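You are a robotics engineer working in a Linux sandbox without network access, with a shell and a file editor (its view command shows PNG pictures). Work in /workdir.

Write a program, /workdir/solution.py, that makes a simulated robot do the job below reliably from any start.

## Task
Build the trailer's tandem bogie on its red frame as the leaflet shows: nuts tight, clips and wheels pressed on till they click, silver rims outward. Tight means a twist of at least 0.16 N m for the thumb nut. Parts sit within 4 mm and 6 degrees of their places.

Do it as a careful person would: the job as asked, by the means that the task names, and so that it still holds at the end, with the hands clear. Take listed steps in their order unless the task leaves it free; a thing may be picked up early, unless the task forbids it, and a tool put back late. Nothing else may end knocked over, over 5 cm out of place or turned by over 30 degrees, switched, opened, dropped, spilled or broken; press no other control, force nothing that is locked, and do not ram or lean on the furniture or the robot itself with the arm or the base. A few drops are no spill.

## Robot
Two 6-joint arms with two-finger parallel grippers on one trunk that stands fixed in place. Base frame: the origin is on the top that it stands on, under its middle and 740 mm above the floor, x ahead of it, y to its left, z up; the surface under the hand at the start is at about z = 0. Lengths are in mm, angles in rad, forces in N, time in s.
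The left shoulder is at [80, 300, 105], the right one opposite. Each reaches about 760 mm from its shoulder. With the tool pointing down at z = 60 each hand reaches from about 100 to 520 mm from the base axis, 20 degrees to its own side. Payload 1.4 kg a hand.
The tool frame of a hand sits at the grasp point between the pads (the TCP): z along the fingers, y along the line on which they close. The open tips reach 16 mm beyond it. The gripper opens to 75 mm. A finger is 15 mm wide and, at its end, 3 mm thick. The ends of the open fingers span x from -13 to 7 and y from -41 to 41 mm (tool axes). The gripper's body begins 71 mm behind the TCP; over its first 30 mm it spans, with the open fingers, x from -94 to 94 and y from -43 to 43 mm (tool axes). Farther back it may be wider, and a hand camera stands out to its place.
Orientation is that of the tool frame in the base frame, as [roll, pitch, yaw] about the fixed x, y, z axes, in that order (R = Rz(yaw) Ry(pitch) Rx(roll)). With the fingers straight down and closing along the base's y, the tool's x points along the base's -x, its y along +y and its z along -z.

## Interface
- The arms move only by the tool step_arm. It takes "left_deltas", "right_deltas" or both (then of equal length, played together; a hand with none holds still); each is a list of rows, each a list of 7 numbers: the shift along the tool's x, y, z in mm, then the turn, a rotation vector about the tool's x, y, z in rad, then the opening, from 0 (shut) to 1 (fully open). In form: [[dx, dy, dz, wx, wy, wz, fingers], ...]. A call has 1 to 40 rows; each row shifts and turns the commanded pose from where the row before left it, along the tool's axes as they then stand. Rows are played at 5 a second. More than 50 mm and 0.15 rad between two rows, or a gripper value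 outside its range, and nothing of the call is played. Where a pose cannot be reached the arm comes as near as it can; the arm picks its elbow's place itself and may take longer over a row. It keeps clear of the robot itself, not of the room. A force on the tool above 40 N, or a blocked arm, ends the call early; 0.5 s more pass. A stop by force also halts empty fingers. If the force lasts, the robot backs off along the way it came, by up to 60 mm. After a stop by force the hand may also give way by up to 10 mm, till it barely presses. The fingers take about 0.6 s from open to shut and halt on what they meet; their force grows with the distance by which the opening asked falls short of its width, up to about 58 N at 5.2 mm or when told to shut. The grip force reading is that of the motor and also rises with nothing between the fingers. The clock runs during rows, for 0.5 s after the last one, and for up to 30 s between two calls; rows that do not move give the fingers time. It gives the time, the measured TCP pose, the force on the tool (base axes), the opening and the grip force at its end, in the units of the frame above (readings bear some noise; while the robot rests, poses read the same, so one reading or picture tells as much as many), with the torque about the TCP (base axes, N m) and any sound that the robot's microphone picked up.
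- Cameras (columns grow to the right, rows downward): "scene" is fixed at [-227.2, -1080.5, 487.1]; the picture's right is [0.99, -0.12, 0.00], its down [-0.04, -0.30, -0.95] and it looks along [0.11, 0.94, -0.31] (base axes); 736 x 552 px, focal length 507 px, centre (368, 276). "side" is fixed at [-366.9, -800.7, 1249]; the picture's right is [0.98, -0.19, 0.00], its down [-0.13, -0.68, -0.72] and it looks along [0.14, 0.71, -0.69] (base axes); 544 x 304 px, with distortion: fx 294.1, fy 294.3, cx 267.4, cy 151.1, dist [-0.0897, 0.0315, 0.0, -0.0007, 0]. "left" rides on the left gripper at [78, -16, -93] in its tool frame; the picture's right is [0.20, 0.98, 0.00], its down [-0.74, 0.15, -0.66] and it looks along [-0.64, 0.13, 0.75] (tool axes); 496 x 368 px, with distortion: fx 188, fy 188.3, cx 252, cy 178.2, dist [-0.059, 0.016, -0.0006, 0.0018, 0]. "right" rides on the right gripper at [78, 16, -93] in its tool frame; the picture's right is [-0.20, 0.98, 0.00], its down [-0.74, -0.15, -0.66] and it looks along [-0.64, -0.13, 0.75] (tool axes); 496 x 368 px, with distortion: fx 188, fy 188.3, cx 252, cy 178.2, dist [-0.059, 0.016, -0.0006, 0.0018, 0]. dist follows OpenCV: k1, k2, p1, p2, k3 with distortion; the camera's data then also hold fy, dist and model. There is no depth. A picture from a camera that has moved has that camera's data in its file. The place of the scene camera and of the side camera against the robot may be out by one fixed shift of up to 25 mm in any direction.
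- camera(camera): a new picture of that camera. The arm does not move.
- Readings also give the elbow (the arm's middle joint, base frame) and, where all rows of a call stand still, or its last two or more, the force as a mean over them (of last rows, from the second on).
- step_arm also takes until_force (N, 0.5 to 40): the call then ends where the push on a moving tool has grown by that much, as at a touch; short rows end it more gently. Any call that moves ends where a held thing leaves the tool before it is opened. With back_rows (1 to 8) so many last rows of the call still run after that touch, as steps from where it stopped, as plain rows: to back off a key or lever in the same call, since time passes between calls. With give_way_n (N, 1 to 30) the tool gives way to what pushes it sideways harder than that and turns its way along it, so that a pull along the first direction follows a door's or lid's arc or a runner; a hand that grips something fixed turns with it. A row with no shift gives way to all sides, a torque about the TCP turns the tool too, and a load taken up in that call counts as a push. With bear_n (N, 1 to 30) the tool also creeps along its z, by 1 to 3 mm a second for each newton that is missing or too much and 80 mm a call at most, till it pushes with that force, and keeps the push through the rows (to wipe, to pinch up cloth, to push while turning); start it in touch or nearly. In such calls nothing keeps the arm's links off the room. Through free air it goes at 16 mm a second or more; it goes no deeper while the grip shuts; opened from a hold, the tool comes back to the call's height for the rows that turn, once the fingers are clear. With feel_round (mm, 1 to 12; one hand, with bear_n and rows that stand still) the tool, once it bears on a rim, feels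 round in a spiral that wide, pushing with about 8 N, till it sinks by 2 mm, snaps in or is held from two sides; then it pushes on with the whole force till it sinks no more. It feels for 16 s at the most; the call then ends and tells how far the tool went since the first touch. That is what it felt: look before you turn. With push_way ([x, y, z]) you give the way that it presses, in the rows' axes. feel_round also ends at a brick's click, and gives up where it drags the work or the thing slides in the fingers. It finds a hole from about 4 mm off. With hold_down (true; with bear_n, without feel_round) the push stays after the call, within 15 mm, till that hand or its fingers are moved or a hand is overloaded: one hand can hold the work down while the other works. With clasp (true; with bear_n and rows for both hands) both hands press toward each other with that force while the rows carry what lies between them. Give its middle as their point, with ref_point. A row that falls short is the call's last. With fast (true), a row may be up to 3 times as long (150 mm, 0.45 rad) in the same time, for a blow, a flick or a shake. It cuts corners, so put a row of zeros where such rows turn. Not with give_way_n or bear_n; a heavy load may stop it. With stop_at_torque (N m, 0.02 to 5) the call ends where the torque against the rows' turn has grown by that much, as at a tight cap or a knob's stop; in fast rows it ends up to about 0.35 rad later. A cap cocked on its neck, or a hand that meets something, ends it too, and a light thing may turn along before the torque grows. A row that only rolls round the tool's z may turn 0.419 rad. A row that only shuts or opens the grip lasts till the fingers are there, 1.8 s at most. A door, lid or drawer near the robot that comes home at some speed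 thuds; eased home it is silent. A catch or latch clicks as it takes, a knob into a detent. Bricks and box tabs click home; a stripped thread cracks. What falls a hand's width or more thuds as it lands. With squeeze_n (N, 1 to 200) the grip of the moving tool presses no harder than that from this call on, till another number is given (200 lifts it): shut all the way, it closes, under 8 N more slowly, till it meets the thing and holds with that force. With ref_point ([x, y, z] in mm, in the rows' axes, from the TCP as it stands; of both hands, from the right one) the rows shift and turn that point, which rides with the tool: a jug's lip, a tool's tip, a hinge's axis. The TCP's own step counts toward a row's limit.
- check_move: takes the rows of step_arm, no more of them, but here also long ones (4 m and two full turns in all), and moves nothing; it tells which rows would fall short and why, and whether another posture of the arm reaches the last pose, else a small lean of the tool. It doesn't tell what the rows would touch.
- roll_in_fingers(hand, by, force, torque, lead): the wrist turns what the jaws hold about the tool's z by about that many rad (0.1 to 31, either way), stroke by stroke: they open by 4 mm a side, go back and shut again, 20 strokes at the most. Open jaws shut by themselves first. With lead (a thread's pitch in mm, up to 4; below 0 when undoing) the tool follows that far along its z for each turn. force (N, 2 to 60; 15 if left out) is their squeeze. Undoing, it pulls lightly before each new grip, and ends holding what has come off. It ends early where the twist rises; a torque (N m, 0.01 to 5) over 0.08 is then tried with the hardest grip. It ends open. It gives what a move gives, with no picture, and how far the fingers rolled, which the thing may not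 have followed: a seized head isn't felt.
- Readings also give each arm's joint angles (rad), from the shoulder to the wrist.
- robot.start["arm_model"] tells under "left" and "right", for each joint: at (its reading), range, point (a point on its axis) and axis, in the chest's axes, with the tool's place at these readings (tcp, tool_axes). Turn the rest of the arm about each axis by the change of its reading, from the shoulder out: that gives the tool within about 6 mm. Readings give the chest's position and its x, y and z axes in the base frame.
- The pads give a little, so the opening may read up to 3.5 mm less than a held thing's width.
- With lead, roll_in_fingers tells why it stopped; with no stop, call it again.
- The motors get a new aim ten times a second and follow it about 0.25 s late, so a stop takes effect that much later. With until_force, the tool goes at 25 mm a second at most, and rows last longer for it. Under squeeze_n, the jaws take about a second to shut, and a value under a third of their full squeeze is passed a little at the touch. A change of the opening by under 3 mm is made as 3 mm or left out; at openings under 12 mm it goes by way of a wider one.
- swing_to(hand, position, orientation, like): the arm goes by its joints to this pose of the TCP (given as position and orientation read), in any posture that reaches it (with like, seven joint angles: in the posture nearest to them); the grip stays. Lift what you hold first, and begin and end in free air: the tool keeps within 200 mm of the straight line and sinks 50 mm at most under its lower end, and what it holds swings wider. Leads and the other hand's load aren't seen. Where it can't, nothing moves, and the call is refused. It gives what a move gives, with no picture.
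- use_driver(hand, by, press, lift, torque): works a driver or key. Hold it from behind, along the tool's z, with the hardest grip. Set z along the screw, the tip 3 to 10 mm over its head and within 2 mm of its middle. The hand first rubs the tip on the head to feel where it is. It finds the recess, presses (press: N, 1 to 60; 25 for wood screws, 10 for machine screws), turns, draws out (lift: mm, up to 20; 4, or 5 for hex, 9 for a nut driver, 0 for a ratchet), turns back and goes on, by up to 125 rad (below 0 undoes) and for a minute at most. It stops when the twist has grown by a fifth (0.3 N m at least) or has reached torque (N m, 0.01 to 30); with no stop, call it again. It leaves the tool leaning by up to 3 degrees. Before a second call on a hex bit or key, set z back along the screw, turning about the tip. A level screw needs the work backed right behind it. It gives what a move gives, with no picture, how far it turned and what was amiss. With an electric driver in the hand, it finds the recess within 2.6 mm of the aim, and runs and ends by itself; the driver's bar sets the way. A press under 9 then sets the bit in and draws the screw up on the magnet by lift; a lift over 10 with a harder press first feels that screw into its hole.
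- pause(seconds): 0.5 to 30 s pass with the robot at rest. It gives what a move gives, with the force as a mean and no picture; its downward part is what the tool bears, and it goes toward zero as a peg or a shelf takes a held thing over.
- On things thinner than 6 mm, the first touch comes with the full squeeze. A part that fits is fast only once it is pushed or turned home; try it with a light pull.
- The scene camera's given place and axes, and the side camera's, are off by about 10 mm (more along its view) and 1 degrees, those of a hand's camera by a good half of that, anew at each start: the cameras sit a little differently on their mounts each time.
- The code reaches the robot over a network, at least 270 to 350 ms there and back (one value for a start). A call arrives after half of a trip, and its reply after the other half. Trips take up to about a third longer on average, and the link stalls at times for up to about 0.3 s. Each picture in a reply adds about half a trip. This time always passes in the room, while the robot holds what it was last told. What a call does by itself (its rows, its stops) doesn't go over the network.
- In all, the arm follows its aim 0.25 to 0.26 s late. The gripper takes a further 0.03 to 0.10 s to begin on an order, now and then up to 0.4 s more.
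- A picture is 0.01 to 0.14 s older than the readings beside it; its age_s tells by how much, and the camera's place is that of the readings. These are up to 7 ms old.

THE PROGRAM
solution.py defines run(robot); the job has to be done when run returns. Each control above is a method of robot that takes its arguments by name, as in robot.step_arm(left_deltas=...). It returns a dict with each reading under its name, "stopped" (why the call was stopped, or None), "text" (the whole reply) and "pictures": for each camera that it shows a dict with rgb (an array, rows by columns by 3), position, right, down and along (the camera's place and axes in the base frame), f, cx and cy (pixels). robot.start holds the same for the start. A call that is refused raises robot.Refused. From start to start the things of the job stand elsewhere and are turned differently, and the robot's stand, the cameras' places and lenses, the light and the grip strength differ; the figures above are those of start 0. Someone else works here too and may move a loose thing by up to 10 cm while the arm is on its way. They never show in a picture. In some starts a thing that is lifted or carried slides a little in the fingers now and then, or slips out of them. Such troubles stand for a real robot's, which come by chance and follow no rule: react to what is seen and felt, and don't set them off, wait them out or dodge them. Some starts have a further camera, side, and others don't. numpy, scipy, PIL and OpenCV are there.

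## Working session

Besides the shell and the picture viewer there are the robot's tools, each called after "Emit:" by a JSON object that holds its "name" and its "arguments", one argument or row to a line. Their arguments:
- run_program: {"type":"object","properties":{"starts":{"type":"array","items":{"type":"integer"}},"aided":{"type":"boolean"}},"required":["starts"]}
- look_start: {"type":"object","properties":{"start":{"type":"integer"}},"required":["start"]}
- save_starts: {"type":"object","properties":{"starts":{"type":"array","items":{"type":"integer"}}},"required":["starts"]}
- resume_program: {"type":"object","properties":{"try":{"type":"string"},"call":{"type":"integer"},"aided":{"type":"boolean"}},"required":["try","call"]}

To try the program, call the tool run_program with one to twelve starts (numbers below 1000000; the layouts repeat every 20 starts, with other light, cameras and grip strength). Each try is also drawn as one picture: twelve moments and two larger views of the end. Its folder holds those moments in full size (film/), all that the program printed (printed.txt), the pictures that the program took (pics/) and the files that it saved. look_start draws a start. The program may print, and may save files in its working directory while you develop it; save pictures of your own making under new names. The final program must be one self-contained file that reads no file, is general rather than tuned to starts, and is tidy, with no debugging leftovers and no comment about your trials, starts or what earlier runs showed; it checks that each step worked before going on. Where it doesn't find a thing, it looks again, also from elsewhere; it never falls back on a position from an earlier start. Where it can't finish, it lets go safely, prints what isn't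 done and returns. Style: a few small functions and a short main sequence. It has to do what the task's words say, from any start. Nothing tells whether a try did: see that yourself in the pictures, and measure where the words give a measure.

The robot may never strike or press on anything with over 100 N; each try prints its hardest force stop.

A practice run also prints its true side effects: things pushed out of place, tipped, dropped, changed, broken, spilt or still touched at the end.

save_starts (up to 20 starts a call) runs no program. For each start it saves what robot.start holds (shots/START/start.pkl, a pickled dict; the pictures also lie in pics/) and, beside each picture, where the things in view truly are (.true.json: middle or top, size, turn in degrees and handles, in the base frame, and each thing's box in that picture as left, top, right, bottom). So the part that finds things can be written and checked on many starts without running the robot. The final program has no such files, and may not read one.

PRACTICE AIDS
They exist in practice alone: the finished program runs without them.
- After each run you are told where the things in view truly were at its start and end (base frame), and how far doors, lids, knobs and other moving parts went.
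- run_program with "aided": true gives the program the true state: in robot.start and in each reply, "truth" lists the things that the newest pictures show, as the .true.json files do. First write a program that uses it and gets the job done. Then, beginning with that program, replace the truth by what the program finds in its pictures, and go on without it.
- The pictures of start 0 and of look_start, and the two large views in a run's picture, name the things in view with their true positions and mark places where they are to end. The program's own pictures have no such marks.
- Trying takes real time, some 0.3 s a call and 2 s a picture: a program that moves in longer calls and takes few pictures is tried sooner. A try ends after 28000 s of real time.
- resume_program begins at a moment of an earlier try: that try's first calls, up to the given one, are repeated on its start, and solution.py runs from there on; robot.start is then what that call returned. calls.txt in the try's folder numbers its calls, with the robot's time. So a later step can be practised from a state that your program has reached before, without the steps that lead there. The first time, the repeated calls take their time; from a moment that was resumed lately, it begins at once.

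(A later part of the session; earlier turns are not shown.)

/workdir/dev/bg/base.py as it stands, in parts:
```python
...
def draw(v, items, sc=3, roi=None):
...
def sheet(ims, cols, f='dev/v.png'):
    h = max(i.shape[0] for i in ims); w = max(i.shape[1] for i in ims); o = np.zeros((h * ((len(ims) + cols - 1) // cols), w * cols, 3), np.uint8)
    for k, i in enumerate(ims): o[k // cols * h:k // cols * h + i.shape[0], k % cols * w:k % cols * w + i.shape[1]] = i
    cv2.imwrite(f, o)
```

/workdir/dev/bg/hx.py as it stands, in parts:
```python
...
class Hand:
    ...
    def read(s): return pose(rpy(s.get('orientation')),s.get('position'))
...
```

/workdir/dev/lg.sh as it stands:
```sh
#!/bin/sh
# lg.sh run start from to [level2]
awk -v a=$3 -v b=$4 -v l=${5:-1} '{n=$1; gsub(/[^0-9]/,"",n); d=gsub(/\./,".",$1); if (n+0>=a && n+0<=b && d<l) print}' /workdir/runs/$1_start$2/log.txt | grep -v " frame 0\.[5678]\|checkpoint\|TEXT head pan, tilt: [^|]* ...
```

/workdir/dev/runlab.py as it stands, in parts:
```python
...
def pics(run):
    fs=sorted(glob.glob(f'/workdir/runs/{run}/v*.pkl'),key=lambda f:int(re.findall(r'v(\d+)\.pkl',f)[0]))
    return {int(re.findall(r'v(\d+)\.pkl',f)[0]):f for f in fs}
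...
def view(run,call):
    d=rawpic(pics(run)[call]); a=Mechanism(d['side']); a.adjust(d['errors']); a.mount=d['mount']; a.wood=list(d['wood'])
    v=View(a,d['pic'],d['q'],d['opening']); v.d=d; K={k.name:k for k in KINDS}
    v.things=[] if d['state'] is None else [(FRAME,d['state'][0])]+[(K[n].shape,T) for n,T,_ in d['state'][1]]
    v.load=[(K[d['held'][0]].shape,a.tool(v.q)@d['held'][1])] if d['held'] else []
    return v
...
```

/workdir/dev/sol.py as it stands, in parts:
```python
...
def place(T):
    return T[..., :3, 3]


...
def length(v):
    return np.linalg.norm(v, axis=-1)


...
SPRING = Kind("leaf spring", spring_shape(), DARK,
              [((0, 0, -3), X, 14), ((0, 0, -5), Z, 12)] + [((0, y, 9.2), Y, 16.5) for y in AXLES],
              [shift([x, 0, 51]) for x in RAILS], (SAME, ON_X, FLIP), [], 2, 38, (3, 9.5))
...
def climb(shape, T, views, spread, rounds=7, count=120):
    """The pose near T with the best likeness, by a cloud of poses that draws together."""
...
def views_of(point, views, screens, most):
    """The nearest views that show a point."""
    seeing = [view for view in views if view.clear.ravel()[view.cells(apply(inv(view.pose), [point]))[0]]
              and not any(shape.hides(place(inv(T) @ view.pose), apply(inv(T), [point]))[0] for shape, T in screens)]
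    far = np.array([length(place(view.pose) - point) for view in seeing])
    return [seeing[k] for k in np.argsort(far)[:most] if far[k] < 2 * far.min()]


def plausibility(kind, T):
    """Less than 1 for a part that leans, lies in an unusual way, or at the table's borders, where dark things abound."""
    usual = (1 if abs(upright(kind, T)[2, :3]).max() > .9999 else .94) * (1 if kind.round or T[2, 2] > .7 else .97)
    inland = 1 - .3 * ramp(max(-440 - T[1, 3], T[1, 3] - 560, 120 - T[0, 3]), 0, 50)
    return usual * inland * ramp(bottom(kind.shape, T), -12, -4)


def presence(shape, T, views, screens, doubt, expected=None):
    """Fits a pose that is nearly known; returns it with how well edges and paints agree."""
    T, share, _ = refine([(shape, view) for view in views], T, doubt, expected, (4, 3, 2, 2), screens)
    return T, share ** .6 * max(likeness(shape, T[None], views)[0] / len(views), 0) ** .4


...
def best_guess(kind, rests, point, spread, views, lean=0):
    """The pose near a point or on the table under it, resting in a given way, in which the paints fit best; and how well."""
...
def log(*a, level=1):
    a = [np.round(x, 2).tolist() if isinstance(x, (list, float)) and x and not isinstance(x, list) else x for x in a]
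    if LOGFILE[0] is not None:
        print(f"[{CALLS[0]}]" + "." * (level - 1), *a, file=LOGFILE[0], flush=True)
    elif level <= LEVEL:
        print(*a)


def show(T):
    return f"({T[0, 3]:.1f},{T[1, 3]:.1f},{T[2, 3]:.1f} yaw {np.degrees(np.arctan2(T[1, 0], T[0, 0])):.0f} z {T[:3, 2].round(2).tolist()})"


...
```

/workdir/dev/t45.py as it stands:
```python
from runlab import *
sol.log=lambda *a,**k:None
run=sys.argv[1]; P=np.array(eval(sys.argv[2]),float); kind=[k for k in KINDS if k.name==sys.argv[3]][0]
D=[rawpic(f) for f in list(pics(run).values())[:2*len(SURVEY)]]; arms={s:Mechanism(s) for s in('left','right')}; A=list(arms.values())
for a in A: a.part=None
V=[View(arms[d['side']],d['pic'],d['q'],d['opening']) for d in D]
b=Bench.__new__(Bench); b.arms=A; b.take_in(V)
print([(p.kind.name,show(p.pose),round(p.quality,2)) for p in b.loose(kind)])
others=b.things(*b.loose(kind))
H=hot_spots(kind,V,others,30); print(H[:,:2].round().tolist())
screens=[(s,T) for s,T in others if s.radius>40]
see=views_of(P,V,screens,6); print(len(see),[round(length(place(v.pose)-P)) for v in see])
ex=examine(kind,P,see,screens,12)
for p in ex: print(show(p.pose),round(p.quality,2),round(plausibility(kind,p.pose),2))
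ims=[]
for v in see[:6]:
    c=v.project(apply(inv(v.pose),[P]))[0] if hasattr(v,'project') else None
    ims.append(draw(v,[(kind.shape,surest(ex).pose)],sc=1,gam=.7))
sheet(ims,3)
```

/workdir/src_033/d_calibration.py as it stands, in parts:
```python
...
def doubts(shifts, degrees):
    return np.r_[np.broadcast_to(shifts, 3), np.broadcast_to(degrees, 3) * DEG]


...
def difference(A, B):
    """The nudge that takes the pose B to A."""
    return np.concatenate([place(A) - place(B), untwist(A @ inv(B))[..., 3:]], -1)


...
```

View /workdir/dev/v.png

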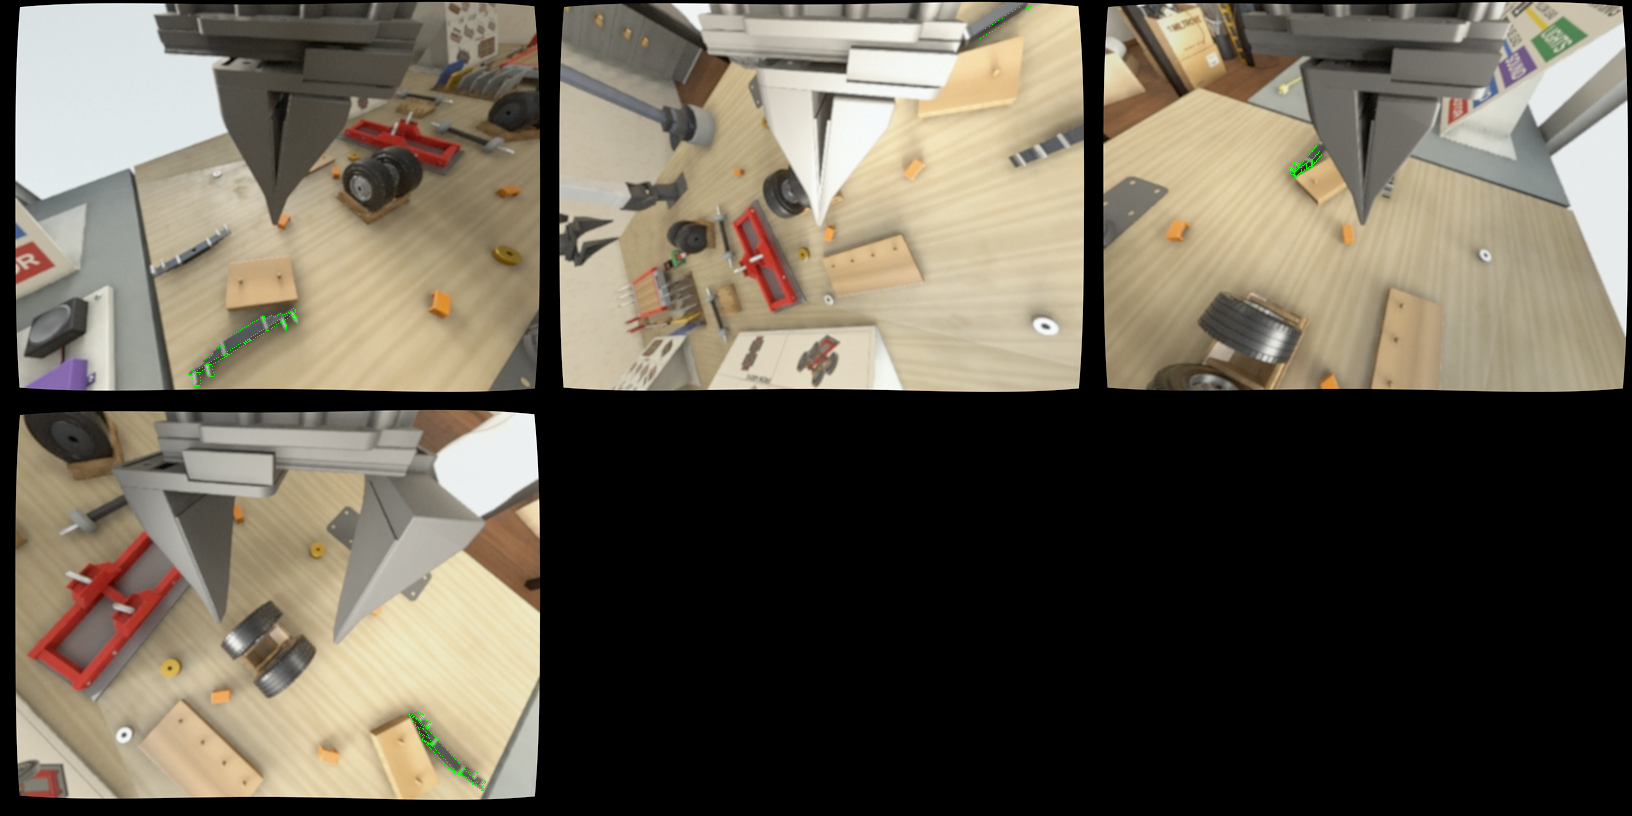

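```bash
cd /workdir/dev; cat >> t45.py <<'EOF'
for point in H[:16]:
    seeing=views_of(point,V,screens,6); r=[]
    for _ in range(6 if len(seeing)>1 else 0):
        T,fit=best_guess(kind,kind.rests,point,kind.shape.radius*.55,seeing); r.append((round(fit,2),round(float(plausibility(kind,T)),2),round(T[2,3])))
    print(point[:2],len(seeing),[tuple(map(float,x)) for x in r])
EOF
OMP_NUM_THREADS=1 python t45.py 044_start45 "[241,560,7]" "leaf spring" | tail -16; cat ../src/c_vision.py
```

```text
[378. 576.] 2 [(0.71, 0.9, 7.0), (0.6, 0.75, 2.0), (0.64, 0.74, 6.0), (0.51, 0.82, 13.0), (0.68, 0.69, 5.0), (0.58, 0.89, 10.0)]
[242. 552.] 4 [(0.4, 0.97, 10.0), (0.42, 0.97, 9.0), (0.35, 0.73, 5.0), (0.33, 0.8, 6.0), (0.29, 1.0, 11.0), (0.34, 0.83, 6.0)]
[ 286. -492.] 4 [(0.17, 0.88, 21.0), (0.17, 0.71, 22.0), (0.16, 0.68, 15.0), (0.16, 0.68, 18.0), (0.18, 0.68, 16.0), (0.19, 0.7, 23.0)]
[ 246. -164.] 2 [(0.42, 1.0, 15.0), (0.42, 0.97, 15.0), (0.42, 1.0, 16.0), (0.42, 1.0, 17.0), (0.47, 0.97, 8.0), (0.46, 0.97, 21.0)]
[ 286. -452.] 5 [(0.19, 0.89, 16.0), (0.2, 1.0, 25.0), (0.19, 0.89, 17.0), (0.15, 0.88, 18.0), (0.18, 0.95, 22.0), (0.22, 1.0, 22.0)]
[  82. -220.] 6 [(0.4, 0.7, 9.0), (0.41, 0.71, 11.0), (0.33, 0.72, 6.0), (0.41, 0.71, 11.0), (0.35, 0.75, 14.0), (0.41, 0.71, 12.0)]
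[ 74. 224.] 6 [(0.27, 0.74, 23.0), (0.3, 0.68, 5.0), (0.29, 0.68, 12.0), (0.28, 0.68, 15.0), (0.23, 0.31, 3.0), (0.29, 0.7, 11.0)]
[ 530. -356.] 6 [(0.31, 0.0, -3.0), (0.31, 0.66, 4.0), (0.34, 0.97, 32.0), (0.31, 0.25, -3.0), (0.35, 0.97, 33.0), (0.34, 0.97, 32.0)]
[  82. -368.] 6 [(0.4, 0.71, 9.0), (0.4, 0.39, 3.0), (0.43, 0.69, 5.0), (0.39, 0.48, 4.0), (0.42, 0.68, 4.0), (0.42, 0.71, 4.0)]
[294. 264.] 5 [(0.25, 0.97, 25.0), (0.24, 1.0, 29.0), (0.26, 1.0, 22.0), (0.26, 0.97, 26.0), (0.24, 0.97, 20.0), (0.18, 0.97, 15.0)]
[ 366. -468.] 5 [(0.33, 0.97, 21.0), (0.32, 0.97, 14.0), (0.38, 1.0, 27.0), (0.3, 0.97, 13.0), (0.4, 1.0, 27.0), (0.33, 1.0, 26.0)]
[  82. -280.] 6 [(0.46, 0.68, 5.0), (0.47, 0.73, 14.0), (0.48, 0.71, 11.0), (0.46, 0.71, 13.0), (0.42, 0.71, 11.0), (0.48, 0.73, 16.0)]
[302.  84.] 6 [(0.3, 0.97, 16.0), (0.31, 1.0, 30.0), (0.29, 0.97, 13.0), (0.31, 0.97, 16.0), (0.28, 0.97, 14.0), (0.28, 0.97, 14.0)]
[ 538. -484.] 6 [(0.29, 0.61, 0.0), (0.35, 0.0, -13.0), (0.28, 0.5, 3.0), (0.28, 0.0, -3.0), (0.25, 1.0, 12.0), (0.25, 0.93, 7.0)]
[ 458. -392.] 4 [(0.38, 0.95, 7.0), (0.39, 1.0, 13.0), (0.34, 1.0, 10.0), (0.4, 1.0, 14.0), (0.39, 0.97, 12.0), (0.4, 1.0, 12.0)]
[478.  96.] 6 [(0.26, 0.97, 13.0), (0.23, 1.0, 17.0), (0.28, 0.97, 11.0), (0.25, 1.0, 22.0), (0.28, 0.97, 10.0), (0.28, 0.97, 30.0)]
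# ---------------------------------------------------------------- pictures and shape fitting

def ramp(x, low, high):
    return np.clip((x - low) / (high - low), 0, 1)


def sample(image, uv, kind=cv2.INTER_CUBIC):
    return cv2.remap(image, uv.astype(np.float32), None, kind)


class View:
    """An undistorted picture of a hand camera, with how much each pixel looks like each paint."""
    SIZE = 544, 408

    def __init__(self, arm, picture, q, opening):
        self.arm, self.q, self.opening = arm, q, round(opening, 1)
        self.f, self.centre = picture["f"], np.array(self.SIZE) / 2
        K = [[self.f, 0, picture["cx"] - .5], [0, picture.get("fy", self.f), picture["cy"] - .5], [0, 0, 1]]
        plain = [[self.f, 0, self.centre[0]], [0, self.f, self.centre[1]], [0, 0, 1]]
        uv = cv2.initUndistortRectifyMap(np.array(K), np.array(picture.get("dist", np.zeros(5)), float), None,
                                         np.array(plain), self.SIZE, cv2.CV_32FC2)[0]
        self.rgb = sample(np.ascontiguousarray(picture["rgb"]), uv)
        self.inside = ((uv > 2) & (uv < np.array(picture["rgb"].shape[1::-1]) - 3)).all(-1)
        self.inside[[0, -1]] = self.inside[:, [0, -1]] = False
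        self.develop()

    def develop(self):
        """Takes over the arm's calibration."""
        self.pose = self.arm.tool(self.q) @ self.arm.mount
        bodies = [hull.points for hull in hand_shape(self.opening).hulls] + GRIPPER_BODY
        self.clear = self.inside & ~self.cover([apply(inv(self.arm.mount), body) for body in bodies], 2)
        self.read_paints()

    def cover(self, bodies, grow):
        """The pixels behind convex bodies that are given in the camera's frame."""
        mask = np.zeros(self.SIZE[::-1], np.uint8)
        for corners in bodies:
            cv2.fillConvexPoly(mask, cv2.convexHull(self.pixels(corners).round().astype(np.int32)), 1)
        return cv2.dilate(mask, np.ones((2 * grow + 1,) * 2)) > 0

    def read_paints(self):
        """Maps from -100 (unlike a paint) to 100, and of how tan the wood is; 0 where the picture doesn't tell."""
        log = np.log(cv2.GaussianBlur(self.rgb, (0, 0), .7).astype(np.float32) + 6)
        tones = np.stack([log[..., 1], log[..., 0] - log[..., 1], log[..., 1] - log[..., 2]])
        wood = self.clear & (abs(tones[1] - .17) < .13) & (abs(tones[2] - .34) < .2)
        if wood.sum() > 5000:
            self.arm.wood.append(np.median(tones[:, wood], 1))
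        usual = np.r_[self.arm.wood[-1][0], np.median(self.arm.wood, 0)[1:] - [.14, .25]].astype(np.float32)
        light, warm, yellow = tones - usual[:, None, None]
        tan, hue = (warm + yellow) / 2, warm / yellow.clip(.1)
        grey = ramp(tan, .14, .06)
        hole = ramp(cv2.morphologyEx(light, cv2.MORPH_BLACKHAT, np.ones((13, 13))), .4, .8) * ramp(light, -.2, -.6)
        dark = np.max([grey * ramp(light, -.15, -.45), ramp(light, -1, -1.4) * ramp(tan, .35, .2), hole], 0)
        maps = np.stack([ramp(warm, .45, .75) * ramp(hue, 1.8, 2.8),
                         dark,
                         grey,
                         grey * ramp(light, -.6, -.3),
                         ramp(yellow, .5, .8) * ramp(hue, .52, .42),
                         ramp(warm, .35, .5) * ramp(yellow, .45, .65) * ramp(hue, .42, .52)])
        self.maps = (maps * 200 - 100).astype(np.int8) * self.clear
        self.tan = np.where(self.clear & (tan > .11) & (tan < .45) & (light > -1.1), tan * 500, 0).astype(np.uint8)

    def pixels(self, points):
        """Where points given in the camera's frame show."""
        return points[..., :2] * (self.f / np.maximum(points[..., 2:], 5)) + self.centre.astype(points.dtype)

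    def cells(self, points):
        """The flat indices of those pixels; the picture's border for what is out of view."""
        u, v = np.moveaxis((self.pixels(points) + .5).astype(np.int32), -1, 0)
        return v.clip(0, self.SIZE[1] - 1) * self.SIZE[0] + u.clip(0, self.SIZE[0] - 1)


GRIPPER_BODY = [box((-75, -12), (-46, 46), (-150, -54))]


def sphere_points(n):
    z = 1 - (2 * np.arange(n) + 1) / n
    a = np.arange(n) * np.pi * (3 - 5 ** .5)
    return np.c_[np.sqrt(1 - z * z) * np.cos(a), np.sqrt(1 - z * z) * np.sin(a), z]


SIGHTS = sphere_points(400)
INNER, OUTER = 130, 70
WITHIN = (np.arange(INNER + OUTER) < INNER).astype(np.float32)
GL0, GL1 = -.2, .3


@cache
def templates(shape):
    """For each line of sight: points that show the shape's paints, then points just around it; and what they mirror."""
    points, paints, normals = shape.skin()
    paints = np.where(shape.mirror & (paints == ANY), LIGHT, paints)
    cell = shape.grain / 2
    size = int(2 * shape.radius / cell) + 12
    out = []
    for sight in SIGHTS:
        across = unit(np.cross(sight, [.6, .8, 0]))
        axes = np.array([across, np.cross(sight, across), sight])
        order = np.argsort(points @ sight)
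        ij = (points[order] @ axes[:2].T / cell + size / 2).astype(int)
        front = np.full((size, size), -1, np.float32)
        front[ij[:, 0], ij[:, 1]] = order
        body = cv2.morphologyEx((front >= 0).astype(np.uint8), cv2.MORPH_CLOSE, np.ones((2, 2))) | (front >= 0)
        front[paints[front.astype(int)] == ANY] = -1
        near = cv2.dilate(front, np.ones((7, 7)))
        inner, outer = front[front >= 0].astype(int), np.argwhere((near >= 0) & (body == 0))
        inner = inner[np.argsort(paints[inner], kind="stable")]
        weight = np.cumsum(np.bincount(paints[inner])[paints[inner]] ** -.45)
        inner = inner[np.searchsorted(weight, (np.arange(INNER) + .5) / INNER * weight[-1])]
        outer = outer[np.linspace(0, len(outer) - 1, OUTER).astype(int)]
        beside = near[outer[:, 0], outer[:, 1]].astype(int)
        around = np.c_[(outer + .5 - size / 2) * cell, points[beside] @ sight] @ axes
        both = np.r_[inner, beside]
        out.append(np.c_[np.r_[points[inner], around], paints[both], 2 * normals[both] * (normals[both] @ sight)[:, None] - sight])
    out = np.array(out, np.float32)
    return out[..., :3].copy(), out[..., 3].astype(np.int32), out[..., 4:]


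def likeness(shape, poses, views):
    """For each pose, the sum over the views of how well the paints fit: 1 for a perfect one.

    A mirror shows its paint only where it reflects what is overhead; elsewhere it looks like the table."""
    total = 0
    for view, (member, offset) in itertools.product(views, shape.members):
        points, paints, glints = templates(member)
        M = (inv(view.pose) @ poses @ offset).astype(np.float32)
        sight = (place(inv(M)) @ SIGHTS.T).argmax(-1)
        fits = view.maps.ravel()[paints[sight] * view.clear.size + view.cells(apply(M, points[sight]))]
        shows, lacks = WITHIN, 1 - WITHIN
        if member.mirror:
            shows = WITHIN * ramp((glints[sight] @ (poses @ offset)[:, 2, :3, None])[..., 0], GL0, GL1)
            lacks = (1 - shows) * (paints[sight] == LIGHT)
        weights = shows / (shows.sum(-1, keepdims=True) + 1) - lacks / lacks.sum(-1, keepdims=True)
        total = total + (fits * weights).sum(-1) / 200 * member.grain
    return total / sum(member.grain for member, _ in shape.members)


def climb(shape, T, views, spread, rounds=7, count=120):
    """The pose near T with the best likeness, by a cloud of poses that draws together."""
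    mean, root = np.zeros(6), np.diag(spread)
    for _ in range(rounds):
        x = mean + RNG.standard_normal((count, len(root))) @ root
        best = x[np.argsort(-likeness(shape, nudge(T, x), views))[:count // 8]]
        root = np.linalg.qr(np.r_[(best - best.mean(0)) * np.sqrt(.75 / len(best)), root * .5], "r")
        mean = best.mean(0)
    return nudge(T, mean)


def outline(shape, T, view, screens):
    """The shape's visible edge points: place in the camera's frame, pixel, outward normal, weight."""
    M = inv(view.pose) @ T
    eye, e = place(inv(M)), shape.edges
    sight = unit(eye - e[:, :3])
    first, second = (e[:, 6:9] * sight).sum(1), (e[:, 9:12] * sight).sum(1)
    rim = first * second < 0
    crease = ((e[:, 6:9] * e[:, 9:12]).sum(1) < .6) & (np.minimum(first, second) > .1)
    groove = (e[:, 12] == GROOVE) & (first > .3) & (length(eye - e[:, :3]) < 150)
    keep = (rim | crease | groove) & view.clear.ravel()[view.cells(apply(M, e[:, :3]))]
    for other, pose in [(shape, T), *screens]:
        A = inv(pose)
        keep[keep] = ~other.hides(place(A @ view.pose), apply(A @ T, e[keep, :3]), .15 if pose is T else -.5)
    e = e[keep]
    points = apply(M, e[:, :3])
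    uv = view.pixels(points)
    along, out = (view.pixels(points + d @ M[:3, :3].T * .01) - uv for d in (e[:, 3:6], e[:, 6:9] + e[:, 9:12]))
    normal = unit(along[:, ::-1] * [-1, 1])
    normal *= np.where((normal * out).sum(1) < 0, -1, 1)[:, None]
    return points, uv, normal, np.minimum(length(along) * 100, 3), e[:, 12].astype(int), rim[keep]


def edge_offsets(view, uv, normal, paint, rim, reach):
    """How far along its normal the likeliest edge in the picture lies from each point, and how clear it is."""
    s = np.arange(-reach - 1.5, reach + 1.6, .5)
    at = uv[:, None] + s[:, None] * normal[:, None]
    side = (normal[:, ::-1] * [-.7, .7])[:, None]
    image = view.rgb.astype(np.float32)
    colour = sample(image, at) + sample(image, at + side) + sample(image, at - side)
    slope = length(colour[:, 3:] - colour[:, :-3]) / 4.5
    dip = gaussian_filter1d(colour[:, 1:-2] + colour[:, 2:-1], 1.6, axis=1, order=2).sum(-1).clip(0)
    slope = np.where((paint == GROOVE)[:, None], dip / 2, slope)
    s = (s[4:-1] + s[1:-4]) / 2
    before, here, after = slope[:, :-2], slope[:, 1:-1], slope[:, 2:]
    merit = np.sqrt(here) * (here > before) * (here >= after) * np.exp(-(s / reach) ** 2)
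    u, v = np.moveaxis((at + .5).astype(int), -1, 0)
    fits = view.maps[paint.clip(0, ANY - 1)[:, None], v.clip(0, view.SIZE[1] - 1), u.clip(0, view.SIZE[0] - 1)]
    within, beyond = fits[:, :-5] / 200 + .5, fits[:, 5:] / 200 + .5
    merit *= np.where((paint >= ANY)[:, None], 1, (.3 + within) * np.where(rim[:, None], 1.4 - beyond, 1))
    pick = np.arange(len(uv)), merit.argmax(1)
    a, b, c = before[pick], here[pick], after[pick]
    return s[pick[1]] + .25 * (a - c) / np.minimum(a - 2 * b + c, -1e-6), ramp(b, 2, 10) * (merit[pick] > 0)


def edge_terms(shape, T, view, reach, screens=()):
    """The normal equations for a nudge of T towards the picture's edges; edge length found, and expected."""
    points, uv, normal, weight, paint, rim = outline(shape, T, view, screens)
    if len(uv) < 6:
        return np.zeros((6, 6)), np.zeros(6), 0, 0
    offset, clearness = edge_offsets(view, uv, normal, paint, rim, reach)
    pull = np.c_[normal, -(normal * points[:, :2]).sum(1) / points[:, 2]] * view.f / points[:, 2:] @ view.pose[:3, :3].T
    J = np.c_[pull, np.cross(apply(view.pose, points) - place(T), pull)]
    w = weight * clearness / (1 + (4 * offset / reach) ** 2) ** 2
    return J.T @ (J * w[:, None]), J.T @ (w * offset), weight @ (clearness * np.exp(-(offset / 1.2) ** 2)), weight.sum()


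def refine(sightings, T, doubt, expected=None, reaches=(5, 4, 3, 2, 2), screens=()):
    """Fits a pose to the edges in (shape, view) pairs, loosely held at the expected pose by its six doubts.

    Returns the pose, the share of the edges that was found, and what the pictures alone tell of the pose."""
    expected = T if expected is None else expected
    for reach in reaches:
        H, g, found, total = map(sum, zip(*[edge_terms(shape, T, view, reach, screens) for shape, view in sightings]))
        back = difference(expected, T)
        hold = 1 / (np.square(doubt) + back ** 2 / 4)
        T = nudge(T, np.linalg.solve(H + np.diag(hold), g + hold * back))
    return T, found / max(total, 10), H


def best_fit(sightings, starts, doubt, expected, screens=(), toll=.02):
    """The best fit from several starts, and its share; straying from the expected pose costs a toll."""
    fits = [refine(sightings, T, doubt, expected, (4, 3, 2, 2, 2), screens)[:2] for T in starts]
    return max(fits, key=lambda fit: fit[1] - toll * length(difference(fit[0], expected) / doubts(1, 5)))
```

```bash
cd /workdir/dev; W=170 ./lg.sh 044 43 48 300 | grep -v " route\|choose"| head -100
```

```text
[51] inspect leaf spring left (540.1,340.8,8.1 yaw 107 z [-0.0, -0.0, 1.0]) 0.52 [-0.2 -5.5 -1. ]
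[54] hover leaf spring 0.3 [0.3 0. 0.2] [0.1 -0.3 -0.1] (535.2,339.4,16.0 yaw -163 z [0.48, 0.14, -0.87])
[54] TROUBLE the leaf spring has moved
[59] inspect leaf spring left (377.8,392.8,38.0 yaw 41 z [0.06, -0.8, -0.59]) 0.2 [-27.6 16.2 30.6]
[59] TROUBLE the leaf spring isn't where it was
[64] inspect leaf spring left (538.0,347.5,7.8 yaw 106 z [-0.0, 0.0, 1.0]) 0.53 [-2.1 6.7 -0.2]
[68] hover leaf spring 0.34 [0.3 -0.5 -0.3] [-0.1 0.1 -0.3] (533.0,346.1,15.7 yaw -164 z [0.48, 0.14, -0.87])
[78] gripped -1.9 13.3 [0.2 0. -1.2]
[84] load 0.41 [0.7 -0.1 1.3] [0.2 -0.2 -0.1] 13.3
[90] load 0.4 [-0.3 0. -0.6] [0.1 -0.6 -0.1] 13.3
[104] led in leaf spring 1 0 24.7 [0.2 -0.6 18.3] [-4.1, 6.0, 0.3] (351.1,-50.0,65.9 yaw -178 z [0.49, 0.0, -0.87])
[117] led in leaf spring 1 2.2 25.3 [-0.1 -0.1 18.9] [1.6, -3.8, 7.0] (351.1,-50.0,65.9 yaw -178 z [0.49, 0.0, -0.87])
[131] led in leaf spring 1 -2.2 25.0 [0.3 -0.4 18.6] [-2.6, 4.0, -0.2] (351.1,-50.0,65.9 yaw -178 z [0.49, 0.0, -0.87])
[139] load 0.37 [-0. -0.1 -0.5] [0.1 -0.2 -0.3] 13.3
[148] led in leaf spring 1 0 25.3 [0.8 -1.4 18.9] [2.5, -2.8, 6.3] (351.3,-49.9,65.4 yaw -179 z [0.49, 0.01, -0.87])
[162] led in leaf spring 1 4.4 25.1 [0.5 -0.4 18.8] [-0.6, -1.3, 6.8] (351.3,-49.9,65.4 yaw -179 z [0.49, 0.01, -0.87])
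[180] led in leaf spring 1 -4.4 25.1 [1.7 -0.9 18.7] [1.5, -2.1, 6.4] (351.3,-49.9,65.4 yaw -179 z [0.49, 0.01, -0.87])
[196] led in leaf spring 1 2j 25.3 [0.1 0.2 18.9] [-2.1, 2.1, 3.7] (351.3,-49.9,65.4 yaw -179 z [0.49, 0.01, -0.87])
[210] led in leaf spring 1 (-0-2j) 25.3 [-0. -0.1 18.9] [2.2, -2.4, 7.3] (351.3,-49.9,65.4 yaw -179 z [0.49, 0.01, -0.87])
[221] load 0.39 [-0.5 0.1 -0.1] [-0.1 -0.7 0.1] 13.3
[234] led in leaf spring 1 0 24.9 [0.3 -0.7 18.5] [-2.2, 3.4, 1.2] (351.4,-50.9,65.9 yaw -179 z [0.48, 0.0, -0.87])
[250] led in leaf spring 1 (3+2j) 24.5 [0.6 -0.1 18.1] [-1.2, 0.6, 4.7] (351.4,-50.9,65.9 yaw -179 z [0.48, 0.0, -0.87])
[266] led in leaf spring 1 (3-2j) 24.7 [0.2 0.1 18.3] [1.8, -1.3, 5.8] (351.4,-50.9,65.9 yaw -179 z [0.48, 0.0, -0.87])
[272] caught
[276] SEATED leaf spring 1 (0.0, [0.0, -0.0, 0.0]) (0.0, [-1.0, 0.0, 7.0])
[279] SEATED leaf spring 1 (0.19, [0.0, -0.0, -0.0]) (0.18, [0.0, 0.0, 6.0])
[281] frame 0.49 [0.4 -6.1 1.2] [-0.9 0.2 0.5]
[287] sought [np.float64(0.41), np.float64(0.4), np.float64(0.43), np.float64(0.44)] [0.4 -7.4 -7.1] [-1.3 -1.1 0.8]
[287] TROUBLE the frame may have moved
[289] SEATED leaf spring 1 (0.22, [-0.0, 0.0, -0.0]) (0.26, [0.0, -0.0, 6.0])
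[291] SEATED leaf spring 1 (0.25, [-0.0, -0.0, -0.0]) (0.17, [0.0, -0.0, 6.0])
[293] frame 0.49 [6.6 -6.5 1. ] [0.1 -0.5 0. ]
[293] SEATED leaf spring 1 (0.0, [0.0, -1.0, 0.0]) (0.0, [-0.0, -0.0, 6.0])
[293] TROUBLE the leaf spring isn't on its seat
[299] inspect leaf spring right (336.5,-37.6,34.7 yaw -88 z [-0.0, -0.0, -1.0]) 0.34 [-22.3 11.9 -8.4]
[299] TROUBLE the leaf spring isn't where it was
```

```bash
cd /workdir/dev; W=170 ./lg.sh 044 43 0 47 | grep -v "shine\|pair" | head -30; grep " frame " ../runs/044_start43/log.txt | head -8; python runlab.py 044_start43 54 84 139 281
```

```text
[47] calibrated 20 [array([-0.5, 0.4, 2.2, -5.5, 2.1, -1.2]), array([-0.3, 0.9, -0.2, 0.8, 1.6, 2.4])]
[47] calibrated 20 [array([-0.6, 0.7, 2.2, -5.6, 2. , -1.3]), array([-0.6, 0.8, -0.1, 0.8, 1.5, 2.6])]
[47] calibrated 19 [array([-0.5, 0.5, 2.5, -5.8, 2. , -1.2]), array([-0.6, 0.4, 0.1, 0.7, 1.5, 2.5])]
[47] calibrated 43 [array([-0.6, -0.1, 2.5, -5.4, 2.1, -1.7]), array([-0.7, 0.5, 0.1, 0.7, 1.4, 2.6])]
[47] calibrated 40 [array([-0.8, -0.6, 2.5, -5.3, 2.1, -2. ]), array([-0.5, 0.3, 0.3, 0.6, 1.4, 2.6])]
[47] found wheel (371.2,171.6,50.0 yaw -5 z [0.09, 1.0, -0.0]) 0.64 1.01
[47] found wheel (365.9,114.5,50.0 yaw -5 z [0.09, 1.0, -0.0]) 0.64 3.78
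[47] found wheel (226.0,-293.5,50.0 yaw 10 z [0.18, -0.98, 0.0]) 0.64 2.16
[47] found wheel (236.3,-350.0,50.0 yaw 10 z [0.18, -0.98, 0.0]) 0.64 0.76
[47] found axle (369.7,-224.1,16.8 yaw 92 z [1.0, 0.04, -0.0]) 0.7 0
[47] found axle (550.6,-436.0,16.1 yaw -45 z [-0.7, -0.71, 0.0]) 0.6 0
[47] found leaf spring (540.3,346.4,9.1 yaw -73 z [-0.0, -0.0, 1.0]) 0.57 0
[47] found clip (272.5,26.5,3.6 yaw 57 z [0.0, -0.0, 1.0]) 0.59 0
[47] found clip (427.0,8.4,5.8 yaw -0 z [-0.0, -0.0, 1.0]) 0.57 0
[47] found clip (559.1,204.5,6.2 yaw -25 z [0.0, -0.0, 1.0]) 0.56 0
[47] found clip (567.9,272.4,5.1 yaw -102 z [-0.0, -0.0, 1.0]) 0.53 0
[47] found thumb nut (235.2,179.7,3.7 yaw -56 z [-0.0, 0.0, 1.0]) 0.6 0
[47] found thumb nut (181.8,187.9,5.0 yaw 110 z [-0.0, -0.0, 1.0]) 0.58 0
[47] found washer (525.4,-25.6,3.1 yaw -155 z [0.0, 0.0, 1.0]) 0.54 0
[47] found washer (476.8,8.7,2.3 yaw 130 z [0.0, -0.0, 1.0]) 0.5 0
[47] found leaf spring (405.4,376.6,7.3 yaw -53 z [-0.0, -0.0, 1.0]) 0.49 0
[47] site 7.6 7.6 [0. 0. 0.]
[47] choose leaf spring [[10.1, 4.1], [7.6, 4.1]] stops 0 [0. 0.] 0 1
[84] frame 0.71 [-6.6  0.1  1.6] [-1.  -0.1 -0.5]
[90] frame 0.74 [-1.8  0.3  1.3] [-1.1 -0.  -0. ]
[139] frame 0.74 [-0.5  0.3  1.2] [-0.9 -0.1  0. ]
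[221] frame 0.64 [ 0.5 -0.8  2. ] [-0.9 -0.6 -0.4]
[276] frame 0.75 [-0.7  0.2  1.1] [-0.9 -0.   0.3]
[279] frame 0.77 [7.1 7.2 0.3] [-0.7  0.5 -0.3]
[281] frame 0.49 [ 0.4 -6.1  1.2] [-0.9  0.2  0.5]
[287] TROUBLE the frame may have moved
```

View /workdir/dev/v.png

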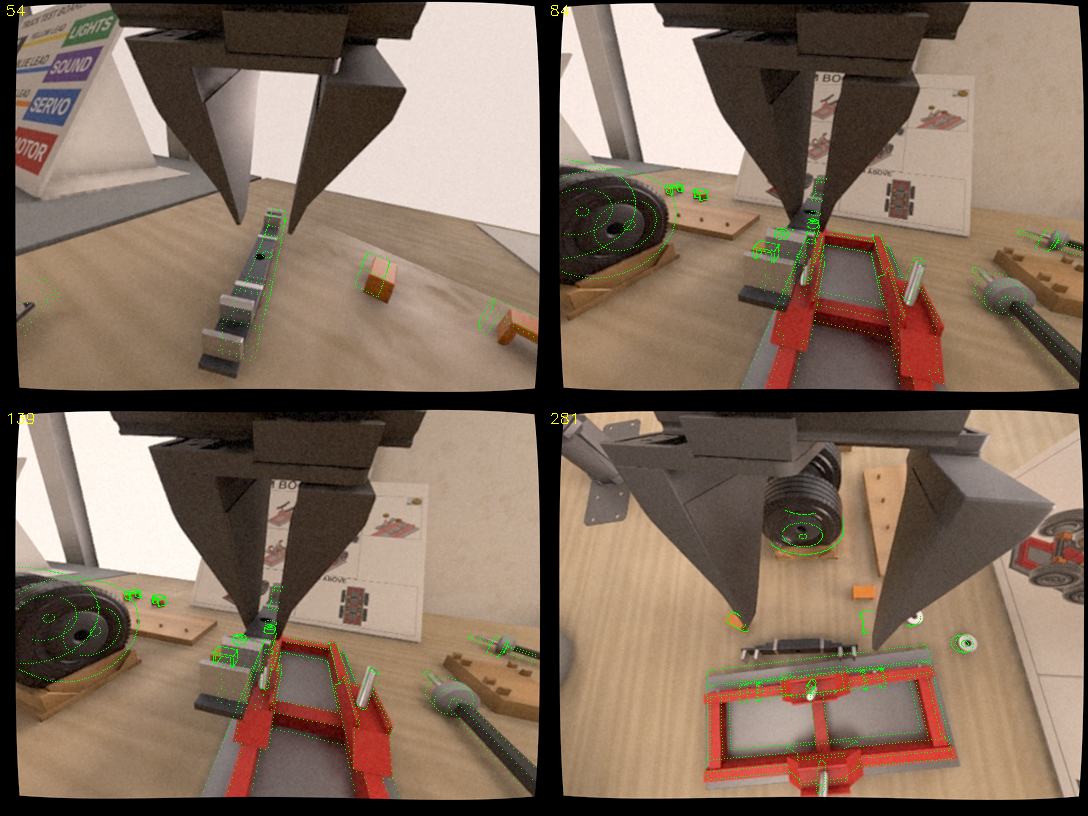

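```bash
cd /workdir/dev; cat > t43.py <<'EOF'
from runlab import *
sol.log=lambda *a,**k:None
run='044_start43'; P=pics(run); cs=[c for c in P if 60<=c<=68]; print(cs)
V=[view(run,c) for c in cs]
T=[t for s,t in V[-1].things if s is SPRING.shape]; T=min(T,key=lambda t:length(place(t)-[538,347,8])); print(show(T))
ims=[]
for v in V:
    ims.append(draw(v,[(SPRING.shape,T)],sc=1,gam=.7))
    best=[]
    for k in range(10):
        t=climb(SPRING.shape,T,[v],doubts((8,8,3),(2,2,4)))
        t,q=presence(SPRING.shape,t,[v],[],doubts((4,4,3),(1,1,3))); best.append((round(q,2),difference(t,T).round(2).tolist()))
    print(sorted(best)[-2:])
print([ (t['centre'],t.get('turn')) for t in V[0].d['truth'] if t['name']=='leaf spring'])
sheet(ims,3)
EOF
OMP_NUM_THREADS=1 python t43.py; cat ../src/d_calibration.py
```

```text
[62, 64, 68]
(538.0,347.5,7.8 yaw 106 z [-0.0, 0.0, 1.0])
[(np.float64(0.64), [-0.16, 1.08, 1.34, -0.0, -0.04, 0.03]), (np.float64(0.65), [-0.39, 1.2, 1.5, 0.0, -0.03, 0.02])]
[(np.float64(0.76), [0.68, -7.1, -0.37, 0.03, -0.03, -0.02]), (np.float64(0.76), [0.9, -6.61, -0.88, 0.04, -0.03, -0.03])]
[(np.float64(0.55), [13.21, 1.57, -2.3, 0.01, 0.02, 0.01]), (np.float64(0.56), [12.9, 1.52, -3.06, 0.01, 0.04, 0.01])]
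[([528.0, 354.0, 11.0], None)]
# ---------------------------------------------------------------- calibration

class Mechanism:
    """Where an arm and its camera truly are, for the joint angles that its readings mean."""

    def __init__(self, side):
        self.side, self.sign = side, 1 if side == "left" else -1
        self.shoulder = shift([60, 300 * self.sign, 105])
        self.mount = shift([78, -16 * self.sign, -93]) @ turn(Z, (90 - 11.7 * self.sign) * DEG) @ turn(X, -41.08 * DEG)
        self.pan, self.tips, self.wood = None, None, [np.array([4.8, .14, .25])]
        self.adjust(np.zeros(12))

    def adjust(self, errors):
        """Takes the errors of the six joints' zeros and of the shoulder's pose."""
        self.errors, self.base = errors, self.shoulder @ twist(errors[6:])

    def tool(self, q):
        return self.base @ forward(q + self.errors[:6])

    def joints(self, T):
        return inverse(inv(self.base) @ T) - self.errors[:6]

    def read_joints(self, reply):
        """The joint angles as the motors read them, and less the play of the first joint and the sag of the wrist."""
        T = shift(reply[self.side + "_position"])
        T[:3, :3] = Rotation.from_euler("xyz", reply[self.side + "_orientation"]).as_matrix()
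        q = inverse(inv(self.shoulder) @ T)
        self.pan = q[0] if self.pan is None else np.clip(self.pan, q[0] - .11 * DEG, q[0] + .11 * DEG)
        pitch = q[1:4].sum()
        sag = np.array([0, 0, .65 * np.sin(pitch), .3 * np.sin(q[4]) * np.cos(pitch), 0]) * DEG
        return q, np.r_[self.pan, q[1:] + sag]


def measure_fingers(arm, views):
    """Takes the camera's mount from how it sees the fingers."""
    for view in views:
        view.pose, view.clear = np.eye(4), view.inside
        view.read_paints()
    sightings = [(hand_shape(view.opening), view) for view in views]
    starts = shift(box(*[np.arange(-10, 11, 5)] * 2, (-8, 0, 8))) @ inv(arm.mount)
    fits = [refine(sightings[:3], T, doubts(20, .1), reaches=(8, 8, 5, 3)) for T in starts]
    T, _, H = refine(sightings, max(fits, key=lambda fit: fit[1])[0], doubts(20, 1), reaches=(4, 3, 2, 2, 2))
    arm.tips, arm.mount = (T, whitener(H * .05, doubts(.1, .05))), inv(T)
    for view in views:
        view.develop()


def whitener(H, floor):
    """Scales a pose's error by how well a fit with these normal equations, or at best the floor, knows it."""
    spread = np.linalg.inv(H + np.eye(6) * 1e-6) * 1.5 + np.diag(np.square(floor))
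    return np.linalg.inv(np.linalg.cholesky(spread))


def solve_arms(arms, fits, poses):
    """Adjusts the arms and their cameras until their fits of some things agree; returns the things' poses.

    The first thing lies flat on the table."""
    nominal = [Mechanism(arm.side).mount for arm in arms]
    limits = np.concatenate([*[np.full(6, 2.5 * DEG), doubts(6, .8), doubts(6, .6)] * 2, doubts((99, 99, .01), (.001, .001, 30)),
                             *[doubts((15, 15, 8), (2, 2, 10))] * (len(poses) - 1)])
    groups = [[np.array(column) for column in zip(*[(view.q, view.pose, k, T, whitener(H, doubts(.3, .1)))
                                                    for view, k, T, H in fits if view.arm is arm])] for arm in arms]

    def residuals(x):
        out, things = [x / limits], nudge(poses, x[36:].reshape(-1, 6))
        for arm, own, mount, group in zip(arms, x[:36].reshape(2, 18), nominal, groups):
            arm.adjust(own[:12])
            arm.mount = mount @ twist(own[12:])
            out.append(arm.tips[1] @ difference(inv(arm.mount), arm.tips[0]))
            if group:
                q, camera, k, T, W = group
                miss = (W @ difference(camera @ inv(arm.tool(q) @ arm.mount) @ things[k], T)[..., None])[..., 0]
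                out.append((miss / (1 + (miss ** 2).sum(1, keepdims=True) / 15) ** .35).ravel())
        return np.concatenate(out)

    start = [np.r_[arm.errors, untwist(inv(mount) @ arm.mount)] for arm, mount in zip(arms, nominal)]
    x = least_squares(residuals, np.concatenate(start + [np.zeros(6 * len(poses))]), x_scale=limits, max_nfev=25).x
    residuals(x)
    return nudge(poses, x[36:].reshape(-1, 6))


def find_frame(views):
    """The frame's rough pose on the table."""
    x, y, yaw = box(np.arange(130, 540, 15), np.arange(-240, 200, 15), np.arange(0, 180, 12) * DEG).T
    poses = lying(x, y, yaw)
    best = np.argsort(-likeness(FRAME, poses, views[::2]))[:3]
    found = np.array([climb(FRAME, T, views, doubts((10, 10, 0), (0, 0, 6)), 4, 64) for T in poses[best]])
    return found[likeness(FRAME, found, views).argmax()]


def calibrate(arms, views, things, spreads):
    """Calibrates both arms from their views of (shape, pose) things, by ever smaller steps; returns the poses."""
    shapes, poses = [shape for shape, _ in things], np.array([T for _, T in things])
    for spread in spreads:
        fits = []
        for view, (k, shape) in itertools.product(views, enumerate(shapes)):
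            if k and length(place(view.pose) - place(poses[k])) > 200 + 4 * shape.radius:
                continue
            T = climb(shape, poses[k], [view], spread, 9) if spread.any() else poses[k]
            T, share, H = refine([(shape, view)], T, doubts(10, 3), reaches=(5, 4, 3, 2, 2))
            if share > .4 and likeness(shape, T[None], [view])[0] > (.35 if k else .15):
                fits.append((view, k, T, H))
        poses = solve_arms(arms, fits, poses)
        log("calibrated", len(fits), [arm.errors[:6] / DEG for arm in arms])  #D
        for view in views:
            view.develop()
    return poses
```

View /workdir/dev/v.png

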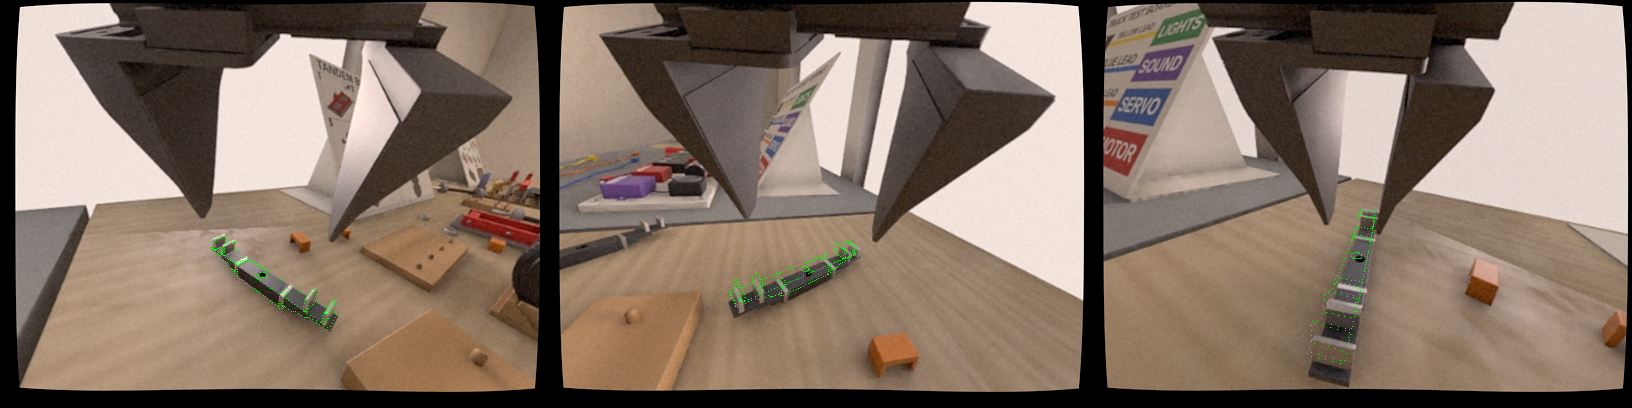

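```bash
cd /workdir/dev; for r in 043_start42 043_start54 044_start48 044_start51 044_start40 044_start45 044_start62 044_start74 044_start68 044_start49 044_start43 044_start46; do python - $r <<'EOF'
import sys,re,numpy as np
r=sys.argv[1]; L=open(f'/workdir/runs/{r}/log.txt').read().split('\n')
F=[]; H=[]; cal=[l for l in L if 'calibrated' in l][-1]
for l in L:
    m=re.match(r'\[\d+\] frame (\S+) \[(.*?)\]',l)
    if m and float(m[1])>.55: F.append(list(map(float,m[2].split())))
    m=re.match(r'\[\d+\] hover .*? (0\.\d+) \[(.*?)\]',l)
    if m: H.append([float(m[1]),*map(float,m[2].split())])
F=np.array(F); H=np.array(H); d=np.linalg.norm(F[:,:2],axis=1)
print(r[-2:],len(F),'frame xy med %.1f p90 %.1f max %.1f z %.1f|'%(np.median(d),np.percentile(d,90),d.max(),np.abs(F[:,2]).mean()),'hover q med %.2f min %.2f'%(np.median(H[:,0]),H[:,0].min()), re.sub(r'array|\s+','',cal[18:]))
EOF
done
```

```text
42 50 frame xy med 0.7 p90 1.5 max 2.1 z 0.3| hover q med 0.73 min 0.43 [([0.6,0.6,0.9,-0.7,1.2,3.8]),([-0.3,0.9,-0.3,-0.1,-0.8,0.2])]
54 49 frame xy med 0.5 p90 1.5 max 2.8 z 0.7| hover q med 0.68 min 0.47 [([1.3,1.1,0.4,2.2,1.8,1.8]),([0.4,1.1,0.6,-0.9,-1.,-0.6])]
48 48 frame xy med 0.9 p90 1.5 max 2.3 z 0.7| hover q med 0.68 min 0.43 [([0.5,0.2,-0.5,2.1,0.3,-1.5]),([0.2,1.3,-0.1,0.5,-0.1,1.8])]
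51 50 frame xy med 0.7 p90 1.4 max 1.9 z 0.5| hover q med 0.65 min 0.28 [([-0.8,0.3,0.3,-5.4,2.2,-1.6]),([-1.3,0.2,-0.1,-0.6,1.,-1.9])]
40 48 frame xy med 0.5 p90 1.3 max 1.5 z 0.4| hover q med 0.69 min 0.00 [([1.3,0.6,0.6,0.6,2.3,0.6]),([1.,1.,0.1,-0.8,1.6,4.5])]
45 2 frame xy med 1.0 p90 1.1 max 1.1 z 0.8| hover q med 0.28 min 0.00 [([0.6,0.1,1.6,2.,-0.7,-4.7]),([0.2,-0.2,0.1,1.9,-1.4,-0.9])]
62 48 frame xy med 0.5 p90 1.1 max 1.7 z 0.4| hover q med 0.73 min 0.52 [([0.5,0.8,0.6,-0.4,1.2,3.3]),([-0.2,0.8,0.3,-0.7,-0.9,0.2])]
74 48 frame xy med 0.8 p90 1.6 max 2.6 z 0.4| hover q med 0.68 min 0.46 [([1.2,1.3,0.3,2.2,1.6,1.3]),([0.3,1.1,0.5,-0.9,-1.1,-0.8])]
68 53 frame xy med 0.8 p90 1.9 max 2.3 z 0.7| hover q med 0.64 min 0.00 [([0.4,0.3,-0.3,2.,0.2,-1.7]),([0.1,0.9,0.4,0.2,-0.2,1.7])]
49 46 frame xy med 0.7 p90 1.3 max 2.5 z 0.3| hover q med 0.65 min 0.46 [([-0.2,0.6,0.3,-0.2,-0.7,1.]),([-0.2,1.2,-0.,0.4,-0.3,1.])]
43 11 frame xy med 1.8 p90 6.6 max 10.1 z 2.5| hover q med 0.36 min 0.28 [([-0.8,-0.6,2.5,-5.3,2.1,-2.]),([-0.5,0.3,0.3,0.6,1.4,2.6])]
46 47 frame xy med 0.7 p90 1.6 max 1.9 z 0.4| hover q med 0.69 min 0.40 [([1.1,0.6,0.2,0.8,1.8,-0.2]),([0.2,0.3,0.7,-1.5,-1.1,-0.2])]
```

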